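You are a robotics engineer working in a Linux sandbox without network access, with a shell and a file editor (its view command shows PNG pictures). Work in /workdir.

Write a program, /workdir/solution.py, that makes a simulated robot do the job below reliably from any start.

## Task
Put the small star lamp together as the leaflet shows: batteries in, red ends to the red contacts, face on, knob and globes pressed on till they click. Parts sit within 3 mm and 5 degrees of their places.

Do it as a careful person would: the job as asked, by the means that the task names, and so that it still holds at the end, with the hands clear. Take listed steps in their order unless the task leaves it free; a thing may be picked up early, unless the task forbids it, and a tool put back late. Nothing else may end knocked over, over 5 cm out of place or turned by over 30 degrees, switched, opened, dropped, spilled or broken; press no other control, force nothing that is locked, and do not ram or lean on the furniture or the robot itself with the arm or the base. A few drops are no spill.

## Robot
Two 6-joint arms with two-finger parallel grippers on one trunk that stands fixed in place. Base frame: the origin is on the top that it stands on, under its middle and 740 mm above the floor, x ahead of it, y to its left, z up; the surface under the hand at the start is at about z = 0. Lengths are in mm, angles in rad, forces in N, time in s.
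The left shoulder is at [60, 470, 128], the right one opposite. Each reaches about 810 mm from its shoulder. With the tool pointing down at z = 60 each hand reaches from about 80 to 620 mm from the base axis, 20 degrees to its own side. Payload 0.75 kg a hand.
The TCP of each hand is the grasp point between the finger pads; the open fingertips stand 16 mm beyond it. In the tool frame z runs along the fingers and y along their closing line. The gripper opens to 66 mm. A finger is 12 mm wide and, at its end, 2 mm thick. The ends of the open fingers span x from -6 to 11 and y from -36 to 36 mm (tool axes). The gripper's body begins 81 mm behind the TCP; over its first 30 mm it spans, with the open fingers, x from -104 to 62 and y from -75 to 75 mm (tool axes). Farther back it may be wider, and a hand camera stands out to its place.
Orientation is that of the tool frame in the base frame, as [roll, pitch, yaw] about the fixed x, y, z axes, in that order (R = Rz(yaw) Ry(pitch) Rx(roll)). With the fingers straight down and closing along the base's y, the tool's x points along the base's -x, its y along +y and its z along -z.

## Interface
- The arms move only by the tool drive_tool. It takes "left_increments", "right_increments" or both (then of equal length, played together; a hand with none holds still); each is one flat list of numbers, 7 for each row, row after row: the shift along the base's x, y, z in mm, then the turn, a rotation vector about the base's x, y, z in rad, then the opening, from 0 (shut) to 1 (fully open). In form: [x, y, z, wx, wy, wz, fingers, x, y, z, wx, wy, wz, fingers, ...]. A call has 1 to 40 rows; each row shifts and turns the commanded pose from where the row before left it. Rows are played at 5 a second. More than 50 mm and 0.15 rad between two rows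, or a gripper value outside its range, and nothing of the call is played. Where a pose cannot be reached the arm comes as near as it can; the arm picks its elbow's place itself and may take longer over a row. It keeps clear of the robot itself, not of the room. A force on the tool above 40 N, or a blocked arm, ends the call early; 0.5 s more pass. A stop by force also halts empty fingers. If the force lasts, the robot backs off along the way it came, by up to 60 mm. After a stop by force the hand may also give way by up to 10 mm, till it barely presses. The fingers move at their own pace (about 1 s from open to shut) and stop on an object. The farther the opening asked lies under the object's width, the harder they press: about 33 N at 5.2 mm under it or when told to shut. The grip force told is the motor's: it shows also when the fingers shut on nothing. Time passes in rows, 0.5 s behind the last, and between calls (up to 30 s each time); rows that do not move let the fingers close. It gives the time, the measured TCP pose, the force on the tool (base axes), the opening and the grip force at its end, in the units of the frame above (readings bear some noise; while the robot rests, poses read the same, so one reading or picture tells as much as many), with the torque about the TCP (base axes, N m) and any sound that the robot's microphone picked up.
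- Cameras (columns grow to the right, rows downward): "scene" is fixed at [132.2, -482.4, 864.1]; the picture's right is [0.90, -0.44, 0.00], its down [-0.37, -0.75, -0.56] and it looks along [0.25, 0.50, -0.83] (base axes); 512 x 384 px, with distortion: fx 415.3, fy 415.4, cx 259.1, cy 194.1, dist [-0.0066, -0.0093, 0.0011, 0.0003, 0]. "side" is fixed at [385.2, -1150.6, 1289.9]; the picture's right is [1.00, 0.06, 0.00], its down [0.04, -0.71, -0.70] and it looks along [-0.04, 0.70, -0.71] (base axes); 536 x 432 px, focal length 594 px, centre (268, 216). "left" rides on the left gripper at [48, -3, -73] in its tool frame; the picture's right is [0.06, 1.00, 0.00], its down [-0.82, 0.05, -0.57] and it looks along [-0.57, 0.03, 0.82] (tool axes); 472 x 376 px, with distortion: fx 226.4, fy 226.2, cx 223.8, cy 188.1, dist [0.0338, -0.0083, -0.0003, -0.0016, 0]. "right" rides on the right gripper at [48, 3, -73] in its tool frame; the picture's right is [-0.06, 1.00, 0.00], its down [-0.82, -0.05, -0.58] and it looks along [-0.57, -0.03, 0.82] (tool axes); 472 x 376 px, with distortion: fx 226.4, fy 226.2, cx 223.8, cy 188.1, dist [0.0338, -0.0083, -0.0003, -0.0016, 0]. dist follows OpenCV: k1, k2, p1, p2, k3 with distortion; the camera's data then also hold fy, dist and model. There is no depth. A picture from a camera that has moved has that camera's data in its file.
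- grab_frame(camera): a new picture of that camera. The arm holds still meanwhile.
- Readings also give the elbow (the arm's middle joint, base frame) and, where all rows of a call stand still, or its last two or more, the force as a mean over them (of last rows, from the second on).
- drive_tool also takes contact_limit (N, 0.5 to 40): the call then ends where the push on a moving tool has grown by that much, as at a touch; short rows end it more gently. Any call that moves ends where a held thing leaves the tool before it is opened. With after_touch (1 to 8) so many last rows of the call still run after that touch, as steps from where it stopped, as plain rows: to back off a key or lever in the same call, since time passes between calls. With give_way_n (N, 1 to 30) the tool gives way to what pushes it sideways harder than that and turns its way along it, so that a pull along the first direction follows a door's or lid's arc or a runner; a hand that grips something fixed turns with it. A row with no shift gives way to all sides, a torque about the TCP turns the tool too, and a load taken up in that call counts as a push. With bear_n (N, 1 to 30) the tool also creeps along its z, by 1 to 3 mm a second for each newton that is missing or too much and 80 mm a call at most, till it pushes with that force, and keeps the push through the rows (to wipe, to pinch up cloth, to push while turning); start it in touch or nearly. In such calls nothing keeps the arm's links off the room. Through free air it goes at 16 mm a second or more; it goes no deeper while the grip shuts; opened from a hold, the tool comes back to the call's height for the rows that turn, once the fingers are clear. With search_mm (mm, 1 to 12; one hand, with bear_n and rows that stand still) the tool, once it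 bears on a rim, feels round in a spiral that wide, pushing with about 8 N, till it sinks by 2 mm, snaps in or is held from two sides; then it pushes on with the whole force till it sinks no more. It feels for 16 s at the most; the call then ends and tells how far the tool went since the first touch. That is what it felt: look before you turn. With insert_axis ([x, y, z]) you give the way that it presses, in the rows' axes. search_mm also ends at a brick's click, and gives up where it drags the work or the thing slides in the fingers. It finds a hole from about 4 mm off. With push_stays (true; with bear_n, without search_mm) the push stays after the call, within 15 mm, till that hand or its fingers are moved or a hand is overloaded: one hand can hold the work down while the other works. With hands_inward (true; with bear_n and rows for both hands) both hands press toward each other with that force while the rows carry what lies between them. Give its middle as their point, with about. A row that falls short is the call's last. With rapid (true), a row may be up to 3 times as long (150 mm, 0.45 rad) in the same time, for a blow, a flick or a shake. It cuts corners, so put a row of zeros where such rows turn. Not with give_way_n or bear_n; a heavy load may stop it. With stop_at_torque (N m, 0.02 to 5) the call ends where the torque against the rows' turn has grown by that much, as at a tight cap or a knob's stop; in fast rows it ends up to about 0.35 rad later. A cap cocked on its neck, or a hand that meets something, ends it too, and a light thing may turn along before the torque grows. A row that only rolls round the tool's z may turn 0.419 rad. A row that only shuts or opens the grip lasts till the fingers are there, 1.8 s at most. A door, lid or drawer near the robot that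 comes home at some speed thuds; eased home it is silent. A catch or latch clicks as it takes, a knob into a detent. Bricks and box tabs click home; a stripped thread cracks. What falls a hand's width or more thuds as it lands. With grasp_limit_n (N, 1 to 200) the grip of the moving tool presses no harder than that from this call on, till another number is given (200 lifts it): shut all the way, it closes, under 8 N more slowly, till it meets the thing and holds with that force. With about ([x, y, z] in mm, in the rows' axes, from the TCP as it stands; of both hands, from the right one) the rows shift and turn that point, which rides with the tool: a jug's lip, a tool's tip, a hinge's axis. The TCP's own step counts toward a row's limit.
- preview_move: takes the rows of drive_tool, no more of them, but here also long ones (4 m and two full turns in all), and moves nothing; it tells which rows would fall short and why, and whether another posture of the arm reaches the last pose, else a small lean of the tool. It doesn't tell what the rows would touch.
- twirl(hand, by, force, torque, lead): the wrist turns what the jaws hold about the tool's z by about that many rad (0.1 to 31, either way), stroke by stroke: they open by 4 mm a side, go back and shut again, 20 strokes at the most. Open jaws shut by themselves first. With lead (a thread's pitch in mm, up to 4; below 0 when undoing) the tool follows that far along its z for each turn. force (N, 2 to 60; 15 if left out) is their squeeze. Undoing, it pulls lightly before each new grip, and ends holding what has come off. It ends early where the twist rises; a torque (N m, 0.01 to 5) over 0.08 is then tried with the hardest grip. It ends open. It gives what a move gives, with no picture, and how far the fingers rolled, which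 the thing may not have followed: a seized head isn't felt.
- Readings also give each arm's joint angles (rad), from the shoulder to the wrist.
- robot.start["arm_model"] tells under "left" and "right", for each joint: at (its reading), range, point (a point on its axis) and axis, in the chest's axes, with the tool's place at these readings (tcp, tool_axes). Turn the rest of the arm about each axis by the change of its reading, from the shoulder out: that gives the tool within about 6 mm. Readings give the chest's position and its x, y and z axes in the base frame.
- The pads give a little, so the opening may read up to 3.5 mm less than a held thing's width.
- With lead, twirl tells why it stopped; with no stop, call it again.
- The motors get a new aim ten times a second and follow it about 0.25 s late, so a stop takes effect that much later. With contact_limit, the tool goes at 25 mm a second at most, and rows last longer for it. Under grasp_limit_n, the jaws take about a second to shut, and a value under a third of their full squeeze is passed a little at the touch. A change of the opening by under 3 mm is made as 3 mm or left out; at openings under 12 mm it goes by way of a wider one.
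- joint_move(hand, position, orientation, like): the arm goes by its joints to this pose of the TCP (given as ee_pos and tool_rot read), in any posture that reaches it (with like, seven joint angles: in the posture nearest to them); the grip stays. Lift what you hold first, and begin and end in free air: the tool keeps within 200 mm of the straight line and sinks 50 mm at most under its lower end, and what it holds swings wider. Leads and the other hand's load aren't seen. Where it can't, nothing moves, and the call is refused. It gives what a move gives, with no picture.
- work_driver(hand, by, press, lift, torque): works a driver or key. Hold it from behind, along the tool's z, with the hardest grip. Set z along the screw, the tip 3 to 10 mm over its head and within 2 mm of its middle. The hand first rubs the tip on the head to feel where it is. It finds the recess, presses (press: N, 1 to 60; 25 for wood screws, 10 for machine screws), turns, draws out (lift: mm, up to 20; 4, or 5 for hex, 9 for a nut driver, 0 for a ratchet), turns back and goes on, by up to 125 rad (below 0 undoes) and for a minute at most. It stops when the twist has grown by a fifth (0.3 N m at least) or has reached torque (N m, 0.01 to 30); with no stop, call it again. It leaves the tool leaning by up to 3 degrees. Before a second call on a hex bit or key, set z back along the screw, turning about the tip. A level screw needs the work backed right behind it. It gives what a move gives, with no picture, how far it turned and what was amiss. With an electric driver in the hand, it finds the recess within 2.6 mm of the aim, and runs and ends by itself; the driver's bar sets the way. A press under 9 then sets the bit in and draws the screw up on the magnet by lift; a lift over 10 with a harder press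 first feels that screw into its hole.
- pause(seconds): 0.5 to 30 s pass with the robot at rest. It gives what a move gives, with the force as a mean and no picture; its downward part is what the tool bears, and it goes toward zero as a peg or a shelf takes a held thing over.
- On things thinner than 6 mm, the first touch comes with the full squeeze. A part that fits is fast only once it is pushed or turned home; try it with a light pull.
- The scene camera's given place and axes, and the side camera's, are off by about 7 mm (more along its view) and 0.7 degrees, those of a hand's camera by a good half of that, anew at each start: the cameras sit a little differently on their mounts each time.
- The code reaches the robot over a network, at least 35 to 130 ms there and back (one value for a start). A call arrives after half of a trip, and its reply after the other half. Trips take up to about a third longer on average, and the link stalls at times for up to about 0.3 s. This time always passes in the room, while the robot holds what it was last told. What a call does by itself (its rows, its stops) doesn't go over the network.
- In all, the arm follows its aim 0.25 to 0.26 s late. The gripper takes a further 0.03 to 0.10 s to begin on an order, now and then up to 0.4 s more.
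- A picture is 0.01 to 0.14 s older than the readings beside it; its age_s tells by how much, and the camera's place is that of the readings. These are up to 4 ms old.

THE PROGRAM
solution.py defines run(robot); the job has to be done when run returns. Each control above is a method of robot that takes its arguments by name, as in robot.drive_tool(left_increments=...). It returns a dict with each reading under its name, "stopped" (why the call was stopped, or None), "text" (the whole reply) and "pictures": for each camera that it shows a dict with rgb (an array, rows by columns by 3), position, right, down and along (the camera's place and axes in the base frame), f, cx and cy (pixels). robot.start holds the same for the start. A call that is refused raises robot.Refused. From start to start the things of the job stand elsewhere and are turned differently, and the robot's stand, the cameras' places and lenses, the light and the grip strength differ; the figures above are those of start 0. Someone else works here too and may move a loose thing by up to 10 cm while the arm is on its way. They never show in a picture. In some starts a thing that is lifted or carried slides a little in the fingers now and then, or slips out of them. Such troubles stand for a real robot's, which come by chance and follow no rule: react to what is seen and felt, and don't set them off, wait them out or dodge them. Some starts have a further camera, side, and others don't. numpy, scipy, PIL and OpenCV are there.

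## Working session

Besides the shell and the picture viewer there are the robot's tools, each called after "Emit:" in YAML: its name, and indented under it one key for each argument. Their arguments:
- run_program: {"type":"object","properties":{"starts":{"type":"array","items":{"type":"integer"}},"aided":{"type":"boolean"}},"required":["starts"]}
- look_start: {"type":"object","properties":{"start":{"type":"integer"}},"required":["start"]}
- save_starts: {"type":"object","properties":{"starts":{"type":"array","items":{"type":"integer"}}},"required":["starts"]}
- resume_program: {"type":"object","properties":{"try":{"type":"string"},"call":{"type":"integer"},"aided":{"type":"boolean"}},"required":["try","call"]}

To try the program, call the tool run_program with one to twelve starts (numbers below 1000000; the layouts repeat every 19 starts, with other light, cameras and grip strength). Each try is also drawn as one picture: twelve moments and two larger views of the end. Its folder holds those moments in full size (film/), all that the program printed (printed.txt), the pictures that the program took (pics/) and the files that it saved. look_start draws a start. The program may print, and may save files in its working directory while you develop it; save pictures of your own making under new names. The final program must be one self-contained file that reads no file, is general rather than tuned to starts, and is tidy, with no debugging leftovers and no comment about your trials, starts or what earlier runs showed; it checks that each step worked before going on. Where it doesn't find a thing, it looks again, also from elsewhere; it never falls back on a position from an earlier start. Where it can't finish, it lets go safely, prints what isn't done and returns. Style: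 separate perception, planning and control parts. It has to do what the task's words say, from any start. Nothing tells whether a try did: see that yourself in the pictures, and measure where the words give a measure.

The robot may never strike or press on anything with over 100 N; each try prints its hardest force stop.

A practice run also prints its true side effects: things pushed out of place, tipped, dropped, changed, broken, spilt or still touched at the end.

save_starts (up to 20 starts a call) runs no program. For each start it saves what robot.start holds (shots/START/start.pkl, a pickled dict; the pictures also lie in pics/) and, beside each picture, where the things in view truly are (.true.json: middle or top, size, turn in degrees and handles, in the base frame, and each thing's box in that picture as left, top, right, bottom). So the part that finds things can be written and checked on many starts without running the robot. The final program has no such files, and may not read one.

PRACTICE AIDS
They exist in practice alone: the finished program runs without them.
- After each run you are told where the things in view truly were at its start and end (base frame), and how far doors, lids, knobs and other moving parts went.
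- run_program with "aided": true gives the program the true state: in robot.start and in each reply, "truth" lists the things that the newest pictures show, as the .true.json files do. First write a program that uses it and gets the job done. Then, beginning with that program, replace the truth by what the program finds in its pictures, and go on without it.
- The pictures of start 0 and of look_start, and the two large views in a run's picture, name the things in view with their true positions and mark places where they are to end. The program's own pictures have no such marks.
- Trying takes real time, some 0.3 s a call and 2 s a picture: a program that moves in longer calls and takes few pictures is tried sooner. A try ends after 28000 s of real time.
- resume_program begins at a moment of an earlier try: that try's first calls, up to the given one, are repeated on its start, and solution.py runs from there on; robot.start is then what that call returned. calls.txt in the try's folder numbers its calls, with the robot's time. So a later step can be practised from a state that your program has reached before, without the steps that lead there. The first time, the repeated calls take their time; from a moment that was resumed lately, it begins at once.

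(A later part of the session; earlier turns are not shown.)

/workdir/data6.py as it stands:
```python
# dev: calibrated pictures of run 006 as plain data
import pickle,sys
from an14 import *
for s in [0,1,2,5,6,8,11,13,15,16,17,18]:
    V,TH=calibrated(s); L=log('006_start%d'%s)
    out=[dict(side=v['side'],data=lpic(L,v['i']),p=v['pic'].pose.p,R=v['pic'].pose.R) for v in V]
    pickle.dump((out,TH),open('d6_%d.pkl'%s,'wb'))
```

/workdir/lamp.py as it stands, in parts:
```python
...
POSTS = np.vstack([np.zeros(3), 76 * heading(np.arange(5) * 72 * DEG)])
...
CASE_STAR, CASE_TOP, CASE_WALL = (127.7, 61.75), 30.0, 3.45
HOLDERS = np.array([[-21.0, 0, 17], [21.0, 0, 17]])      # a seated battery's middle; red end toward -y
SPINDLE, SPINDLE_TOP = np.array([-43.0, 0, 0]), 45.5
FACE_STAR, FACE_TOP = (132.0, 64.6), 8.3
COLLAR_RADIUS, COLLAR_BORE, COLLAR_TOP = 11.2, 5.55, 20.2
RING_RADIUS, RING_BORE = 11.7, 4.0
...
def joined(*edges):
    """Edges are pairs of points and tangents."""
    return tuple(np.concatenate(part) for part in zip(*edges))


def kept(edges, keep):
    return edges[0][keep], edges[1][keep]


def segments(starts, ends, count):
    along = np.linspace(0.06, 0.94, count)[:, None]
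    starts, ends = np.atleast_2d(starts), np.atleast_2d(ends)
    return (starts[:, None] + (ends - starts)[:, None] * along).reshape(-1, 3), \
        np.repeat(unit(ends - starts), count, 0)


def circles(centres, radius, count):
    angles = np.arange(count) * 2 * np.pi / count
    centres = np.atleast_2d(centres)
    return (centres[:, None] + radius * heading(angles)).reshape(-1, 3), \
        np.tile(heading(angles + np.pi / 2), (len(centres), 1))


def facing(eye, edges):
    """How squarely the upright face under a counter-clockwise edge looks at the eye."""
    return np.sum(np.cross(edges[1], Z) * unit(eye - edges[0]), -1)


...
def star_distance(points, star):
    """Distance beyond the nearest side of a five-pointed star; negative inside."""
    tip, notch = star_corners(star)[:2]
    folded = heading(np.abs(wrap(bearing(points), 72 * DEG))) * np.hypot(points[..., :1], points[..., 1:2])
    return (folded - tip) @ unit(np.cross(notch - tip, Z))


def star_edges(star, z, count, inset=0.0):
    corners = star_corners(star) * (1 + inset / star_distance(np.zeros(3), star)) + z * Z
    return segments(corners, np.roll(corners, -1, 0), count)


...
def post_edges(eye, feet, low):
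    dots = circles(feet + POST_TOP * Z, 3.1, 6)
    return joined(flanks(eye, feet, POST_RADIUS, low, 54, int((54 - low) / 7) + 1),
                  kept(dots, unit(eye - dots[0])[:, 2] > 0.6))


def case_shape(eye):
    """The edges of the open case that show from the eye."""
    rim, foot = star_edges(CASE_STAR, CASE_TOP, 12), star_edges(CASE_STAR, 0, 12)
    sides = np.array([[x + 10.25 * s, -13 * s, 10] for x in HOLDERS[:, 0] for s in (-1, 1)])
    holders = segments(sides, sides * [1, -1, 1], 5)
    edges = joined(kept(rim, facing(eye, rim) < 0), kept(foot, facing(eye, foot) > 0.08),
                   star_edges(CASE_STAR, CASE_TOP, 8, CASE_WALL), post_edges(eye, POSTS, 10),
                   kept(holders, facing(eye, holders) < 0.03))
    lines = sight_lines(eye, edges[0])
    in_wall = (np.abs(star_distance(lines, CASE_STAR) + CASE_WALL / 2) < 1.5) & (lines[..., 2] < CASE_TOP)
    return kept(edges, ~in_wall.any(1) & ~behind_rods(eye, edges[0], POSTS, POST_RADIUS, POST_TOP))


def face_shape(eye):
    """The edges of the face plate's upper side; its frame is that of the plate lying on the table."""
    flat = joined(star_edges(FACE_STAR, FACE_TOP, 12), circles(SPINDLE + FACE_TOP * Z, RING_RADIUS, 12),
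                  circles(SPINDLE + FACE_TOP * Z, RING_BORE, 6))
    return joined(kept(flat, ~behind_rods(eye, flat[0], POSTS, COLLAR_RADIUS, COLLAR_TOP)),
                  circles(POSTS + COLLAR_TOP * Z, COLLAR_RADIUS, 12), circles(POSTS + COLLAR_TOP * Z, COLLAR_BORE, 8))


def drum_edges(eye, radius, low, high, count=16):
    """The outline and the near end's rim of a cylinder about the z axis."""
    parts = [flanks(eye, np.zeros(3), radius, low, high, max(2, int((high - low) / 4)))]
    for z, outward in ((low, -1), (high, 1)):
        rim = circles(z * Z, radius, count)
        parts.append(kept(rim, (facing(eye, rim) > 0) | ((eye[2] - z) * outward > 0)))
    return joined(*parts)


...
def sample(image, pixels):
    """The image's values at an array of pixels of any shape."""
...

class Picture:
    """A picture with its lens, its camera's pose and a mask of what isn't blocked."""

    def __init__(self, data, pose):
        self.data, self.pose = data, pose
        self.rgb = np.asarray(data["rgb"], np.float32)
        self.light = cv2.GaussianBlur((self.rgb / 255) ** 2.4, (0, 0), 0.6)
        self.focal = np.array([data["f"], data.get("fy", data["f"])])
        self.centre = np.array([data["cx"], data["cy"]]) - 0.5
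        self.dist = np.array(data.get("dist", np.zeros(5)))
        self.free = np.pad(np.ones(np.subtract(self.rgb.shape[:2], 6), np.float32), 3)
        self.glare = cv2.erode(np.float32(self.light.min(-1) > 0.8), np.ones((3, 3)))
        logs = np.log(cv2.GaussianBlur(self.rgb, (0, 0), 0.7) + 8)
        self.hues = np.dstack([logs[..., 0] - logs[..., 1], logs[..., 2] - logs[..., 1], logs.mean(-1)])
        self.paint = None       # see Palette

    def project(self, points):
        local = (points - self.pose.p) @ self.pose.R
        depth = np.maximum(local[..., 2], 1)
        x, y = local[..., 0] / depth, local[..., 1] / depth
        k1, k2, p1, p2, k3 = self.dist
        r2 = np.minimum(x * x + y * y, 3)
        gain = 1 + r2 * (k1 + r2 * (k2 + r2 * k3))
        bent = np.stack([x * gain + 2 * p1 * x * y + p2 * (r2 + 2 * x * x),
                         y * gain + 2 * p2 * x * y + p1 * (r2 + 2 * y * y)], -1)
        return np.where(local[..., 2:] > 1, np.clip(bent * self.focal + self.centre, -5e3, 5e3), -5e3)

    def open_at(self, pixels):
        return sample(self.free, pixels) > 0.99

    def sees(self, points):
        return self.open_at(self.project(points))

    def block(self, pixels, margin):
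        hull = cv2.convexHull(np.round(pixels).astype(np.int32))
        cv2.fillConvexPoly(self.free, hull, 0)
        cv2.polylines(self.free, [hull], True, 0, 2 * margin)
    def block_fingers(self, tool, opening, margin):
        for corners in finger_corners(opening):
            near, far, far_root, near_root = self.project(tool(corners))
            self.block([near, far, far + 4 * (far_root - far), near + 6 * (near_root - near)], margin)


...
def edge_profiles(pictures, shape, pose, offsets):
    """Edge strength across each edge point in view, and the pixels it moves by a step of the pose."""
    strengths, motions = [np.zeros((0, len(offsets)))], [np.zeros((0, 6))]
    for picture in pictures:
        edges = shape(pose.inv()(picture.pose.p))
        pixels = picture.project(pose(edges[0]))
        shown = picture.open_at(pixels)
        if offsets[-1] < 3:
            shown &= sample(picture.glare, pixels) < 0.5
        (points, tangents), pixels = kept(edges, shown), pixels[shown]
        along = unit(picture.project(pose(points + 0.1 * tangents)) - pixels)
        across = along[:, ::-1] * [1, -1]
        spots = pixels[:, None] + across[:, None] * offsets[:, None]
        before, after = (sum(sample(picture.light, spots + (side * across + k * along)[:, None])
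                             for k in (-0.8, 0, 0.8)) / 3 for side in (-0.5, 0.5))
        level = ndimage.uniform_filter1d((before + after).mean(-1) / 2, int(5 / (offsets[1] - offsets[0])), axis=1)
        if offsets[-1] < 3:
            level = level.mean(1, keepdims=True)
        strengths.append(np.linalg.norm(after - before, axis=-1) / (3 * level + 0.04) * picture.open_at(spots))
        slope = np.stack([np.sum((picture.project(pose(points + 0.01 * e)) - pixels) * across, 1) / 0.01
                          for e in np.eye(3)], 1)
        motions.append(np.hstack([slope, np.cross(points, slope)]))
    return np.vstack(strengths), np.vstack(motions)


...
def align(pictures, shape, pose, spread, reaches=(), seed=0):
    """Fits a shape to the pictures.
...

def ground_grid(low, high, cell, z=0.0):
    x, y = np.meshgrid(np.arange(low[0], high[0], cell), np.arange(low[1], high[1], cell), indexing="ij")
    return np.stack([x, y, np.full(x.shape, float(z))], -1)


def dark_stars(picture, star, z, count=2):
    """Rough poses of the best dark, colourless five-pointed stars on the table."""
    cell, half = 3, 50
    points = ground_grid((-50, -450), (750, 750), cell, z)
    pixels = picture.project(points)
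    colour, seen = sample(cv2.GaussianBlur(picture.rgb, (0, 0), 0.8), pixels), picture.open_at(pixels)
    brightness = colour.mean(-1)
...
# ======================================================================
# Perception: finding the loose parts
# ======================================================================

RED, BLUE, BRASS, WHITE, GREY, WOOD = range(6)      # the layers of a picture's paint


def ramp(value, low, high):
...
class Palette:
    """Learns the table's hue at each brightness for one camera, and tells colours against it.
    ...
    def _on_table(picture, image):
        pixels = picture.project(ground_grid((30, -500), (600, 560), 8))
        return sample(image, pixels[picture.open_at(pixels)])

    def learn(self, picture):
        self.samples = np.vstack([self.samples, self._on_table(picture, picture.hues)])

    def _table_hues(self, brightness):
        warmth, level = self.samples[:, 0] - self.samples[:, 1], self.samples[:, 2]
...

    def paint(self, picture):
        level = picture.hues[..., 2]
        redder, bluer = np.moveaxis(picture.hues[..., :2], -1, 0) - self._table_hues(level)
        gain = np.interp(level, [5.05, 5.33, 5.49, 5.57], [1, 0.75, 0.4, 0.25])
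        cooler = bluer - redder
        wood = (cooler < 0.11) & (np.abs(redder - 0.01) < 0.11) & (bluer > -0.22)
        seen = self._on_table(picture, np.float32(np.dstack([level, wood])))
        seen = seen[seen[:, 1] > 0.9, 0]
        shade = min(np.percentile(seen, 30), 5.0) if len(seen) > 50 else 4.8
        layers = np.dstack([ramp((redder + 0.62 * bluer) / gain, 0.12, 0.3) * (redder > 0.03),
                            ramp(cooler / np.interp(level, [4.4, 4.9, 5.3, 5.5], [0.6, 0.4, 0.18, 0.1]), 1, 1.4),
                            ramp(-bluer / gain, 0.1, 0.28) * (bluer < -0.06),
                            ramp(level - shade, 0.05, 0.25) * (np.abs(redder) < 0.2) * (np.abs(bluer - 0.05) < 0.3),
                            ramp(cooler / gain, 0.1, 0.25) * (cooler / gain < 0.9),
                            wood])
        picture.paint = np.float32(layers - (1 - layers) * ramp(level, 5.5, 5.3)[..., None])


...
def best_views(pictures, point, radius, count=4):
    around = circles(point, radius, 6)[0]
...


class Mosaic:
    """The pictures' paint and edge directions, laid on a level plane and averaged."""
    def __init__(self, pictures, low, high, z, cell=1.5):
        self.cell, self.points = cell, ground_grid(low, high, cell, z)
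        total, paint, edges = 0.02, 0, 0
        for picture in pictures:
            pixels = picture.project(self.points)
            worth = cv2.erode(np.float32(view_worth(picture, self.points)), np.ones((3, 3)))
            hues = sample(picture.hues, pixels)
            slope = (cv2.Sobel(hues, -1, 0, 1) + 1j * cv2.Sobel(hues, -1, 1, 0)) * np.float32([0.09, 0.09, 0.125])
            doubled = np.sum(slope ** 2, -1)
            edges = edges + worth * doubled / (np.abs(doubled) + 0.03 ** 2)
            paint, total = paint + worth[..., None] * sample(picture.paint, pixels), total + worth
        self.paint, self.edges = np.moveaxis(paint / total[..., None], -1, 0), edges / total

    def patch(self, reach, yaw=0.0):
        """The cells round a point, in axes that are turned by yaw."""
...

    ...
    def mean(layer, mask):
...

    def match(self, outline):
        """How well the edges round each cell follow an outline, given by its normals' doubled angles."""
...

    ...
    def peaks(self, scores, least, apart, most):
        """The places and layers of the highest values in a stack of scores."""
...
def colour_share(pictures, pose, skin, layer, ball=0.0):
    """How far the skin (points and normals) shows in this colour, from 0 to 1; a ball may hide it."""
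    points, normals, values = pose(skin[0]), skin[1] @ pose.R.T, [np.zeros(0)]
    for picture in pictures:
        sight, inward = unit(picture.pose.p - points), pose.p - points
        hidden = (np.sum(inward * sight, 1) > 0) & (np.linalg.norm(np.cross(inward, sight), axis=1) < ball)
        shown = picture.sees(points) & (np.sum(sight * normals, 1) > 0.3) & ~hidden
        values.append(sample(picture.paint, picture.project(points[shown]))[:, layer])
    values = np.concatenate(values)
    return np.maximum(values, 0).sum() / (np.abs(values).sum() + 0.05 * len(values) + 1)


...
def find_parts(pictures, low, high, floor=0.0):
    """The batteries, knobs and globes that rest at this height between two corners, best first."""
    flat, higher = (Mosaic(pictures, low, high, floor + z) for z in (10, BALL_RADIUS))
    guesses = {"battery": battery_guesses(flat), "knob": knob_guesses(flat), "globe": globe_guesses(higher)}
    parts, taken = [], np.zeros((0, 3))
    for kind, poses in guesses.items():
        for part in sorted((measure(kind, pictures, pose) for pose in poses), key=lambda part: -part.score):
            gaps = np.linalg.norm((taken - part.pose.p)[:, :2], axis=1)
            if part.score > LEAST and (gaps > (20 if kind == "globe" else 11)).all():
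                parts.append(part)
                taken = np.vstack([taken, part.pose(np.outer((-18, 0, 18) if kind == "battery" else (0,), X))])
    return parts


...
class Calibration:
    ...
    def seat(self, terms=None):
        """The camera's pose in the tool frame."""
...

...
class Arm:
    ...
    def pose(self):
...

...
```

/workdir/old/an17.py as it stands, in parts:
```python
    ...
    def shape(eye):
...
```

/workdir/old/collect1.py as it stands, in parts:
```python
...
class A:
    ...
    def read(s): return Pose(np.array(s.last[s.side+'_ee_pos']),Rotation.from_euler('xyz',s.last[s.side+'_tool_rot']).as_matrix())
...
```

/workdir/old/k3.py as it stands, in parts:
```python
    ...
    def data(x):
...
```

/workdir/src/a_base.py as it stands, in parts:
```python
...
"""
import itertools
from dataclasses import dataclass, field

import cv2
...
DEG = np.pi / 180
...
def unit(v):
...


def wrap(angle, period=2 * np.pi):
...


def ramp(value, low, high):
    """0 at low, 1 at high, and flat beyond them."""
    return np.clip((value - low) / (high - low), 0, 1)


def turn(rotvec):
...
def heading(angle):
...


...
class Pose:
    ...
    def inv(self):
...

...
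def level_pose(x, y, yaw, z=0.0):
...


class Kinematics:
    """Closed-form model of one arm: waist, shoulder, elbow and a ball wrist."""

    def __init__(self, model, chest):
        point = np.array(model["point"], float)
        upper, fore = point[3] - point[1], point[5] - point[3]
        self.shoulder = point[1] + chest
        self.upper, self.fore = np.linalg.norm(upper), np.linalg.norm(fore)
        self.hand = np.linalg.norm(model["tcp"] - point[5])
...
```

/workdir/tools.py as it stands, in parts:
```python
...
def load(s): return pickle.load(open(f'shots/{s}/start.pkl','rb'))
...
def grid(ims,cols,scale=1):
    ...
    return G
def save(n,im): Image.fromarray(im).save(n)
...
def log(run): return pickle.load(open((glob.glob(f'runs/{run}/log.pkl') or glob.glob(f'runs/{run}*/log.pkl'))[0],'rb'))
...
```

View /workdir/v/a.png

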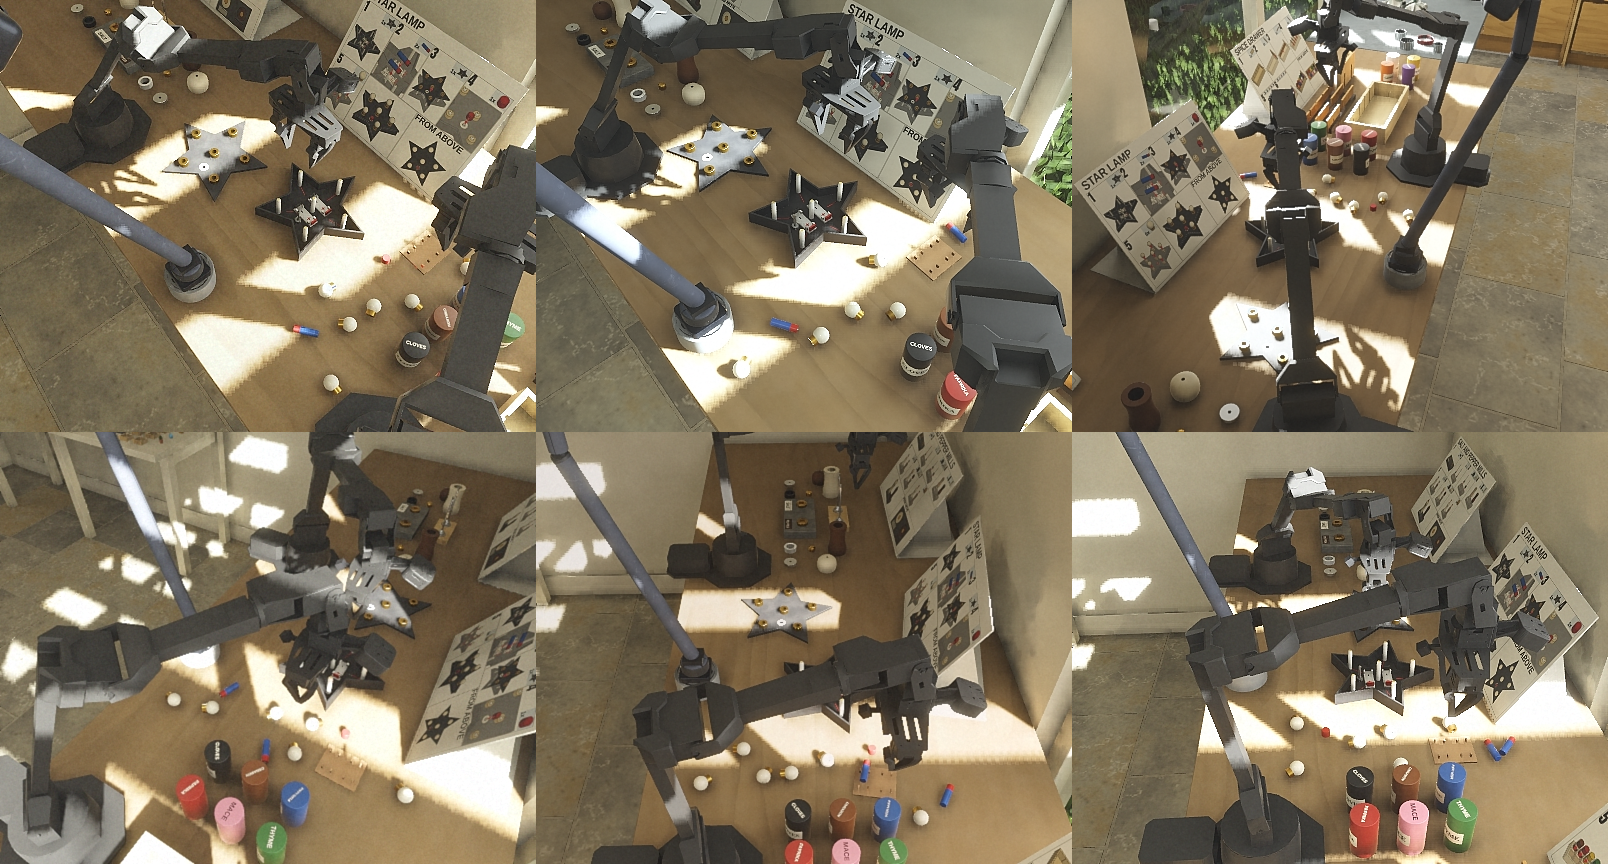

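```bash
cd /workdir && mv an2*.py t1.py data6.py plot.py old/ && git init -q 2>/dev/null; python3 - <<'E'
import re
s=open('src/c_vision.py').read()
a=s.index('class Picture:'); b=s.index('    def project(self')
s=s[:a]+'''class Picture:
    """A picture with its lens, its camera's pose and a mask of what isn't blocked."""

    def __init__(self, data, pose, joints=None):
        self.data, self.pose, self.joints = data, pose, joints
        self.rgb = np.asarray(data["rgb"], np.uint8)
        self.light = cv2.GaussianBlur((self.rgb / np.float32(255)) ** 2.4, (0, 0), 0.6)
        self.focal = np.array([data["f"], data.get("fy", data["f"])])
        self.centre = np.array([data["cx"], data["cy"]]) - 0.5
        self.dist = np.array(data.get("dist", np.zeros(5)))
        self.free = np.pad(np.full(np.subtract(self.rgb.shape[:2], 6), 255, np.uint8), 3)
        self.glare = cv2.erode(np.uint8(self.light.min(-1) > 0.8), np.ones((3, 3)))
        self.paint = None       # see Palette

    def hues(self):
        """Red and blue against green, and the brightness, all as logarithms."""
        logs = np.log(cv2.GaussianBlur(np.float32(self.rgb), (0, 0), 0.7) + 8)
        return np.dstack([logs[..., 0] - logs[..., 1], logs[..., 2] - logs[..., 1], logs.mean(-1)])

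    def paint_at(self, pixels):
        return sample(self.paint, pixels) / np.float32(127) - 1

    def moved(self, pose):
        """The same picture, as if its camera were elsewhere."""
        other = copy.copy(self)
        other.pose = pose
        return other

'''+s[b:]
s=s.replace("return sample(self.free, pixels) > 0.99","return sample(self.free, pixels) > 252")
s=s.replace("shown &= sample(picture.glare, pixels) < 0.5","shown &= sample(picture.glare, pixels) == 0")
s=s[:s.index('def ground_grid')].rstrip()+'\n'
open('src/c_vision.py','w').write(s)
s=open('src/a_base.py').read()
s=s.replace("import itertools\nfrom dataclasses import dataclass, field\n","import copy\nimport itertools\nfrom dataclasses import dataclass\n")
s=s.replace('''class Kinematics:''','''def ground_grid(low, high, cell, z=0.0):
    x, y = np.meshgrid(np.arange(low[0], high[0], cell), np.arange(low[1], high[1], cell), indexing="ij")
    return np.stack([x, y, np.full(x.shape, float(z))], -1)


def apart(a, b):
    """The level distance between points."""
    return np.linalg.norm(np.subtract(a, b)[..., :2], axis=-1)


class Kinematics:''')
open('src/a_base.py','w').write(s)

s=open('src/b_shapes.py').read()
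s=s.replace('''def drum_edges(''','''def lamp_shape(eye):
    """The edges of the case with its face on."""
    points, tangents = face_shape(eye - CASE_TOP * Z)
    return joined((points + CASE_TOP * Z, tangents), post_edges(eye, POSTS, CASE_TOP + COLLAR_TOP + 1))


def ring_shape(eye):
    """The white ring, which tells one point of the face from the other four."""
    return joined(circles(SPINDLE + FACE_TOP * Z, RING_RADIUS, 24), circles(SPINDLE + FACE_TOP * Z, RING_BORE, 8))


def holder_shape(eye):
    """The battery holders' sides, which tell one point of the case from the other four."""
    sides = np.array([[x + 10.25 * s, -13 * s, 10] for x in HOLDERS[:, 0] for s in (-1, 1)])
    edges = segments(sides, sides * [1, -1, 1], 5)
    return kept(edges, facing(eye, edges) < 0.03)


def hidden_by(shape, balls):
    """The shape without what lies behind these balls, given as rows of centre and radius."""
    def rest(eye):
        edges = shape(eye)
        sight, inward = unit(eye - edges[0])[:, None], balls[:, :3] - edges[0][:, None]
        behind = (np.linalg.norm(np.cross(inward, sight), axis=-1) < balls[:, 3] + 1) & (
            np.sum(inward * sight, -1) > -balls[:, 3])
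        return kept(edges, ~behind.any(1))
    return rest


def drum_edges(''')
s=s.replace('''    sides = np.array([[x + 10.25 * s, -13 * s, 10] for x in HOLDERS[:, 0] for s in (-1, 1)])
    holders = segments(sides, sides * [1, -1, 1], 5)
    edges = joined(kept(rim, facing(eye, rim) < 0), kept(foot, facing(eye, foot) > 0.08),
                   star_edges(CASE_STAR, CASE_TOP, 8, CASE_WALL), post_edges(eye, POSTS, 10),
                   kept(holders, facing(eye, holders) < 0.03))
''','''    edges = joined(kept(rim, facing(eye, rim) < 0), kept(foot, facing(eye, foot) > 0.08),
                   star_edges(CASE_STAR, CASE_TOP, 8, CASE_WALL), post_edges(eye, POSTS, 10), holder_shape(eye))
''')
open('src/b_shapes.py','w').write(s)

s=open('old/src_v1/c_where.py').read()
s=s.replace('''def ramp(value, low, high):
    return np.clip((value - low) / (high - low), 0, 1)


''','')
s=s.replace("# Perception: finding the loose parts","# Perception: finding the things")
s=s.replace("      # the layers of a picture's paint\n","      # the layers of a picture's paint\nLEAST_SCORE = 0.1                                   # below this, a find doesn't count\n")
s=s.replace("self._on_table(picture, picture.hues)])","self._on_table(picture, picture.hues())])")
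s=s.replace('''        level = picture.hues[..., 2]
        redder, bluer = np.moveaxis(picture.hues[..., :2], -1, 0) - self._table_hues(level)
''','''        hues = picture.hues()
        level = hues[..., 2]
        redder, bluer = np.moveaxis(hues[..., :2], -1, 0) - self._table_hues(level)
''')
s=s.replace("picture.paint = np.float32(layers - (1 - layers) * ramp(level, 5.5, 5.3)[..., None])","picture.paint = np.uint8(127.5 + 127 * (layers - (1 - layers) * ramp(level, 5.5, 5.3)[..., None]))")
s=s.replace("hues = sample(picture.hues, pixels)","hues = sample(picture.hues(), pixels)")
s=s.replace("worth[..., None] * sample(picture.paint, pixels)","worth[..., None] * picture.paint_at(pixels)")
s=s.replace("values.append(sample(picture.paint, picture.project(points[shown]))[:, layer])","values.append(picture.paint_at(picture.project(points[shown]))[:, layer])")
s=s.replace("> LEAST and","> LEAST_SCORE and")
s+='''

def star_guesses(mosaic, star):
    yaws, scores = np.arange(-36, 36, 3) * DEG, []
    for yaw in yaws:
        beyond = star_distance(mosaic.patch(150, yaw), star)
        slope = np.gradient(beyond)
        outline = np.exp(2j * np.arctan2(slope[1], slope[0]) - np.square(beyond / 4))
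        bands = 1.0 * ((beyond < 0) & (beyond > -20)) - ((beyond > 4) & (beyond < 22))
        scores.append(mosaic.mean(mosaic.paint[GREY], bands) + mosaic.match(outline))
    return [(level_pose(*p[:2], yaws[k]),scores[k][tuple(np.round((p[:2]-mosaic.points[0,0,:2])/mosaic.cell).astype(int))]) for p, k in mosaic.peaks(scores, 0.15, 100, 3)]
'''
open('src/e_find.py','w').write(s)
E
mv src/f_arm.py src/i_arm.py; python3 build.py
cat > d6.py <<'E'
import os; os.environ['OMP_NUM_THREADS']='1'; os.environ['OPENBLAS_NUM_THREADS']='1'
from lamp import *
from tools import *
import time
np.set_printoptions(precision=1,suppress=True,linewidth=200)
S6=[0,1,2,5,6,8,11,13,15,16,17,18]
def load6(s):
    V,TH=pickle.load(open('d6_%d.pkl'%s,'rb')); out=[]
    for v in V:
        p=Picture(v['data'],Pose(v['p'],v['R'])); sg=1 if v['side']=='right' else -1
        U,_,W=np.linalg.svd(np.array([[-.06*sg,-.82,-.572],[1,-.05*sg,-.03*sg],[0,-.572,.82]])); seat=Pose(np.array([48,3.*sg,-73]),U@W)
        p.block_fingers(p.pose@seat.inv(),66,20); p.side=v['side']; out.append(p)
    for side in('left','right'):
        pal=Palette(); Q=[p for p in out if p.side==side]
        for p in Q[:12]: pal.learn(p)
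        for p in Q: pal.paint(p)
    return out,TH
def true_case(TH):
    t=[t for t in TH if 'case' in t['name']][0]; return level_pose(t['centre'][0]-12,t['centre'][1],0)
def true_face(TH):
    t=[t for t in TH if 'plate' in t['name']][0]; yaw=t['yaw']*DEG+np.pi/2
    return level_pose(*(np.array(t['centre'])-12.6*heading(yaw))[:2],yaw)
E
cat > a1.py <<'E'
from d6 import *
for s in S6:
    P,TH=load6(s); c=true_case(TH); f=true_face(TH); t0=time.time()
    out=[]
    for star,z,tr,shape,mark in((CASE_STAR,25,c,case_shape,holder_shape),(FACE_STAR,8,f,face_shape,ring_shape)):
        m=Mosaic(P,(-50,-450),(700,650),z,3)
        for g,sc in star_guesses(m,star):
            V=best_views(P,g.p,100,3)
            fit=align(V,shape,g,[5,5,1,.003,.003,.05],(8,4))
            o='%.2f d%.0f sh%.2f'%(sc,apart(g.p,tr.p),fit.share)
            if fit.share>.45:
                ps=[fit.pose@level_pose(0,0,k*72*DEG) for k in range(5)]; ps.sort(key=lambda p:abs(wrap(p.yaw-tr.yaw)))
                o+=str([int(100*align(V,mark,p,[.3,.3,.3,1e-3,1e-3,1e-3]).strength) for p in ps])
            out.append(o)
        out.append('|')
    print(s,len(P),'%.1fs'%(time.time()-t0),*out)
E
python3 a1.py
```

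```text
0 52 4.5s 1.40 d1 sh0.87[84, 17, 18, 7, 3] 0.90 d275 sh0.27 0.42 d667 sh0.00 | 1.24 d1 sh0.77[60, 1, 0, 5, 7] 1.18 d275 sh0.32 0.46 d740 sh0.13 |
1 52 4.2s 1.35 d1 sh0.85[84, 23, 20, 11, 9] 0.84 d299 sh0.30 0.45 d565 sh0.20 | 1.11 d2 sh0.75[70, 0, 9, 0, 0] 1.10 d299 sh0.33 0.49 d542 sh0.00 |
2 52 4.2s 1.38 d1 sh0.83[82, 19, 22, 6, 3] 0.94 d275 sh0.28 0.45 d470 sh0.21 | 1.29 d1 sh0.74[53, 0, 2, 5, 3] 1.15 d275 sh0.30 0.50 d740 sh0.19 |
5 52 4.2s 1.37 d1 sh0.85[84, 18, 20, 12, 7] 0.71 d280 sh0.32 0.44 d572 sh0.21 | 1.12 d278 sh0.33 1.09 d1 sh0.87[66, 0, 2, 0, 0] 0.47 d828 sh0.15 |
6 52 3.8s 1.41 d1 sh0.85[84, 23, 20, 6, 7] 0.72 d270 sh0.34 0.44 d667 sh0.00 | 1.21 d267 sh0.32 1.14 d2 sh0.84[62, 0, 0, 0, 0] 0.45 d727 sh0.18 |
8 52 4.0s 1.41 d1 sh0.77[80, 14, 14, 7, 8] 0.53 d302 sh0.29 0.45 d471 sh0.15 | 1.20 d298 sh0.26 0.92 d1 sh0.76[64, 0, 0, 0, 0] 0.53 d713 sh0.12 |
11 52 4.1s 1.39 d1 sh0.90[84, 27, 19, 4, 11] 1.01 d289 sh0.36 0.43 d664 sh0.15 | 1.33 d2 sh0.81[72, 0, 0, 0, 0] 1.15 d289 sh0.29 0.48 d757 sh0.14 |
13 52 3.9s 1.39 d1 sh0.90[85, 13, 19, 2, 1] 0.56 d310 sh0.34 0.42 d667 sh0.00 | 1.16 d308 sh0.37 0.88 d1 sh0.79[66, 0, 0, 0, 0] 0.46 d728 sh0.15 |
15 52 4.0s 1.36 d1 sh0.81[82, 13, 11, 6, 7] 0.62 d282 sh0.28 0.51 d511 sh0.17 | 1.13 d283 sh0.30 1.05 d1 sh0.69[52, 0, 0, 0, 0] 0.58 d775 sh0.16 |
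16 52 4.2s 1.39 d1 sh0.87[84, 17, 18, 11, 6] 1.05 d275 sh0.34 0.51 d373 sh0.00 | 1.35 d1 sh0.75[59, 0, 5, 3, 2] 1.16 d275 sh0.31 0.49 d548 sh0.00 |
17 52 4.1s 1.42 d1 sh0.87[85, 23, 19, 12, 13] 0.73 d278 sh0.32 0.44 d561 sh0.18 | 1.17 d275 sh0.31 1.08 d2 sh0.85[50, 0, 2, 0, 0] 0.46 d828 sh0.20 |
18 52 4.1s 1.40 d1 sh0.77[81, 15, 16, 6, 13] 0.76 d276 sh0.28 0.46 d469 sh0.25 | 1.18 d273 sh0.34 1.10 d1 sh0.74[56, 2, 0, 0, 0] 0.54 d735 sh0.22 |
```

```bash
cd /workdir && cat > a2.py <<'E'
from d6 import *
ims=[]
for s in (0,5,11,16):
    P,TH=load6(s); c=true_case(TH); V=best_views(P,c.p,60,3); c=align(V,case_shape,c,[5,5,1,.003,.003,.05],(8,4)).pose
    V=best_views(P,c.p,40,8)
    for v in (V[0],V[5]):
        g=c(ground_grid((-55,-55),(55,55),.3,20)); a=sample(v.rgb,v.project(g)); a=(255*(a/255.)**.7).astype(np.uint8)
        r=v.paint_at(v.project(g))[...,RED]; ims+= [a[::-1,::-1],np.uint8(np.dstack([127+127*r]*3))[::-1,::-1]]
    out=[]
    for h in HOLDERS:
        for sg in(-1,1):
            pts=c(np.array([[h[0]+dx,sg*y,z] for dx in(-4,0,4) for y in(25,26.5,28) for z in (16,20,24)]))
            out.append(np.mean([np.maximum(v.paint_at(v.project(pts))[:,RED],0).mean() for v in V]))
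    print(s,np.round(out,2).tolist())
save('v/a.png',grid(ims,4))
E
python3 a2.py
```

```text
0 [0.75, 0.0, 0.7699999809265137, 0.0]
5 [0.7799999713897705, 0.0, 0.8299999833106995, 0.0]
11 [0.7599999904632568, 0.0, 0.800000011920929, 0.0]
16 [0.800000011920929, 0.0, 0.7900000214576721, 0.0]
```

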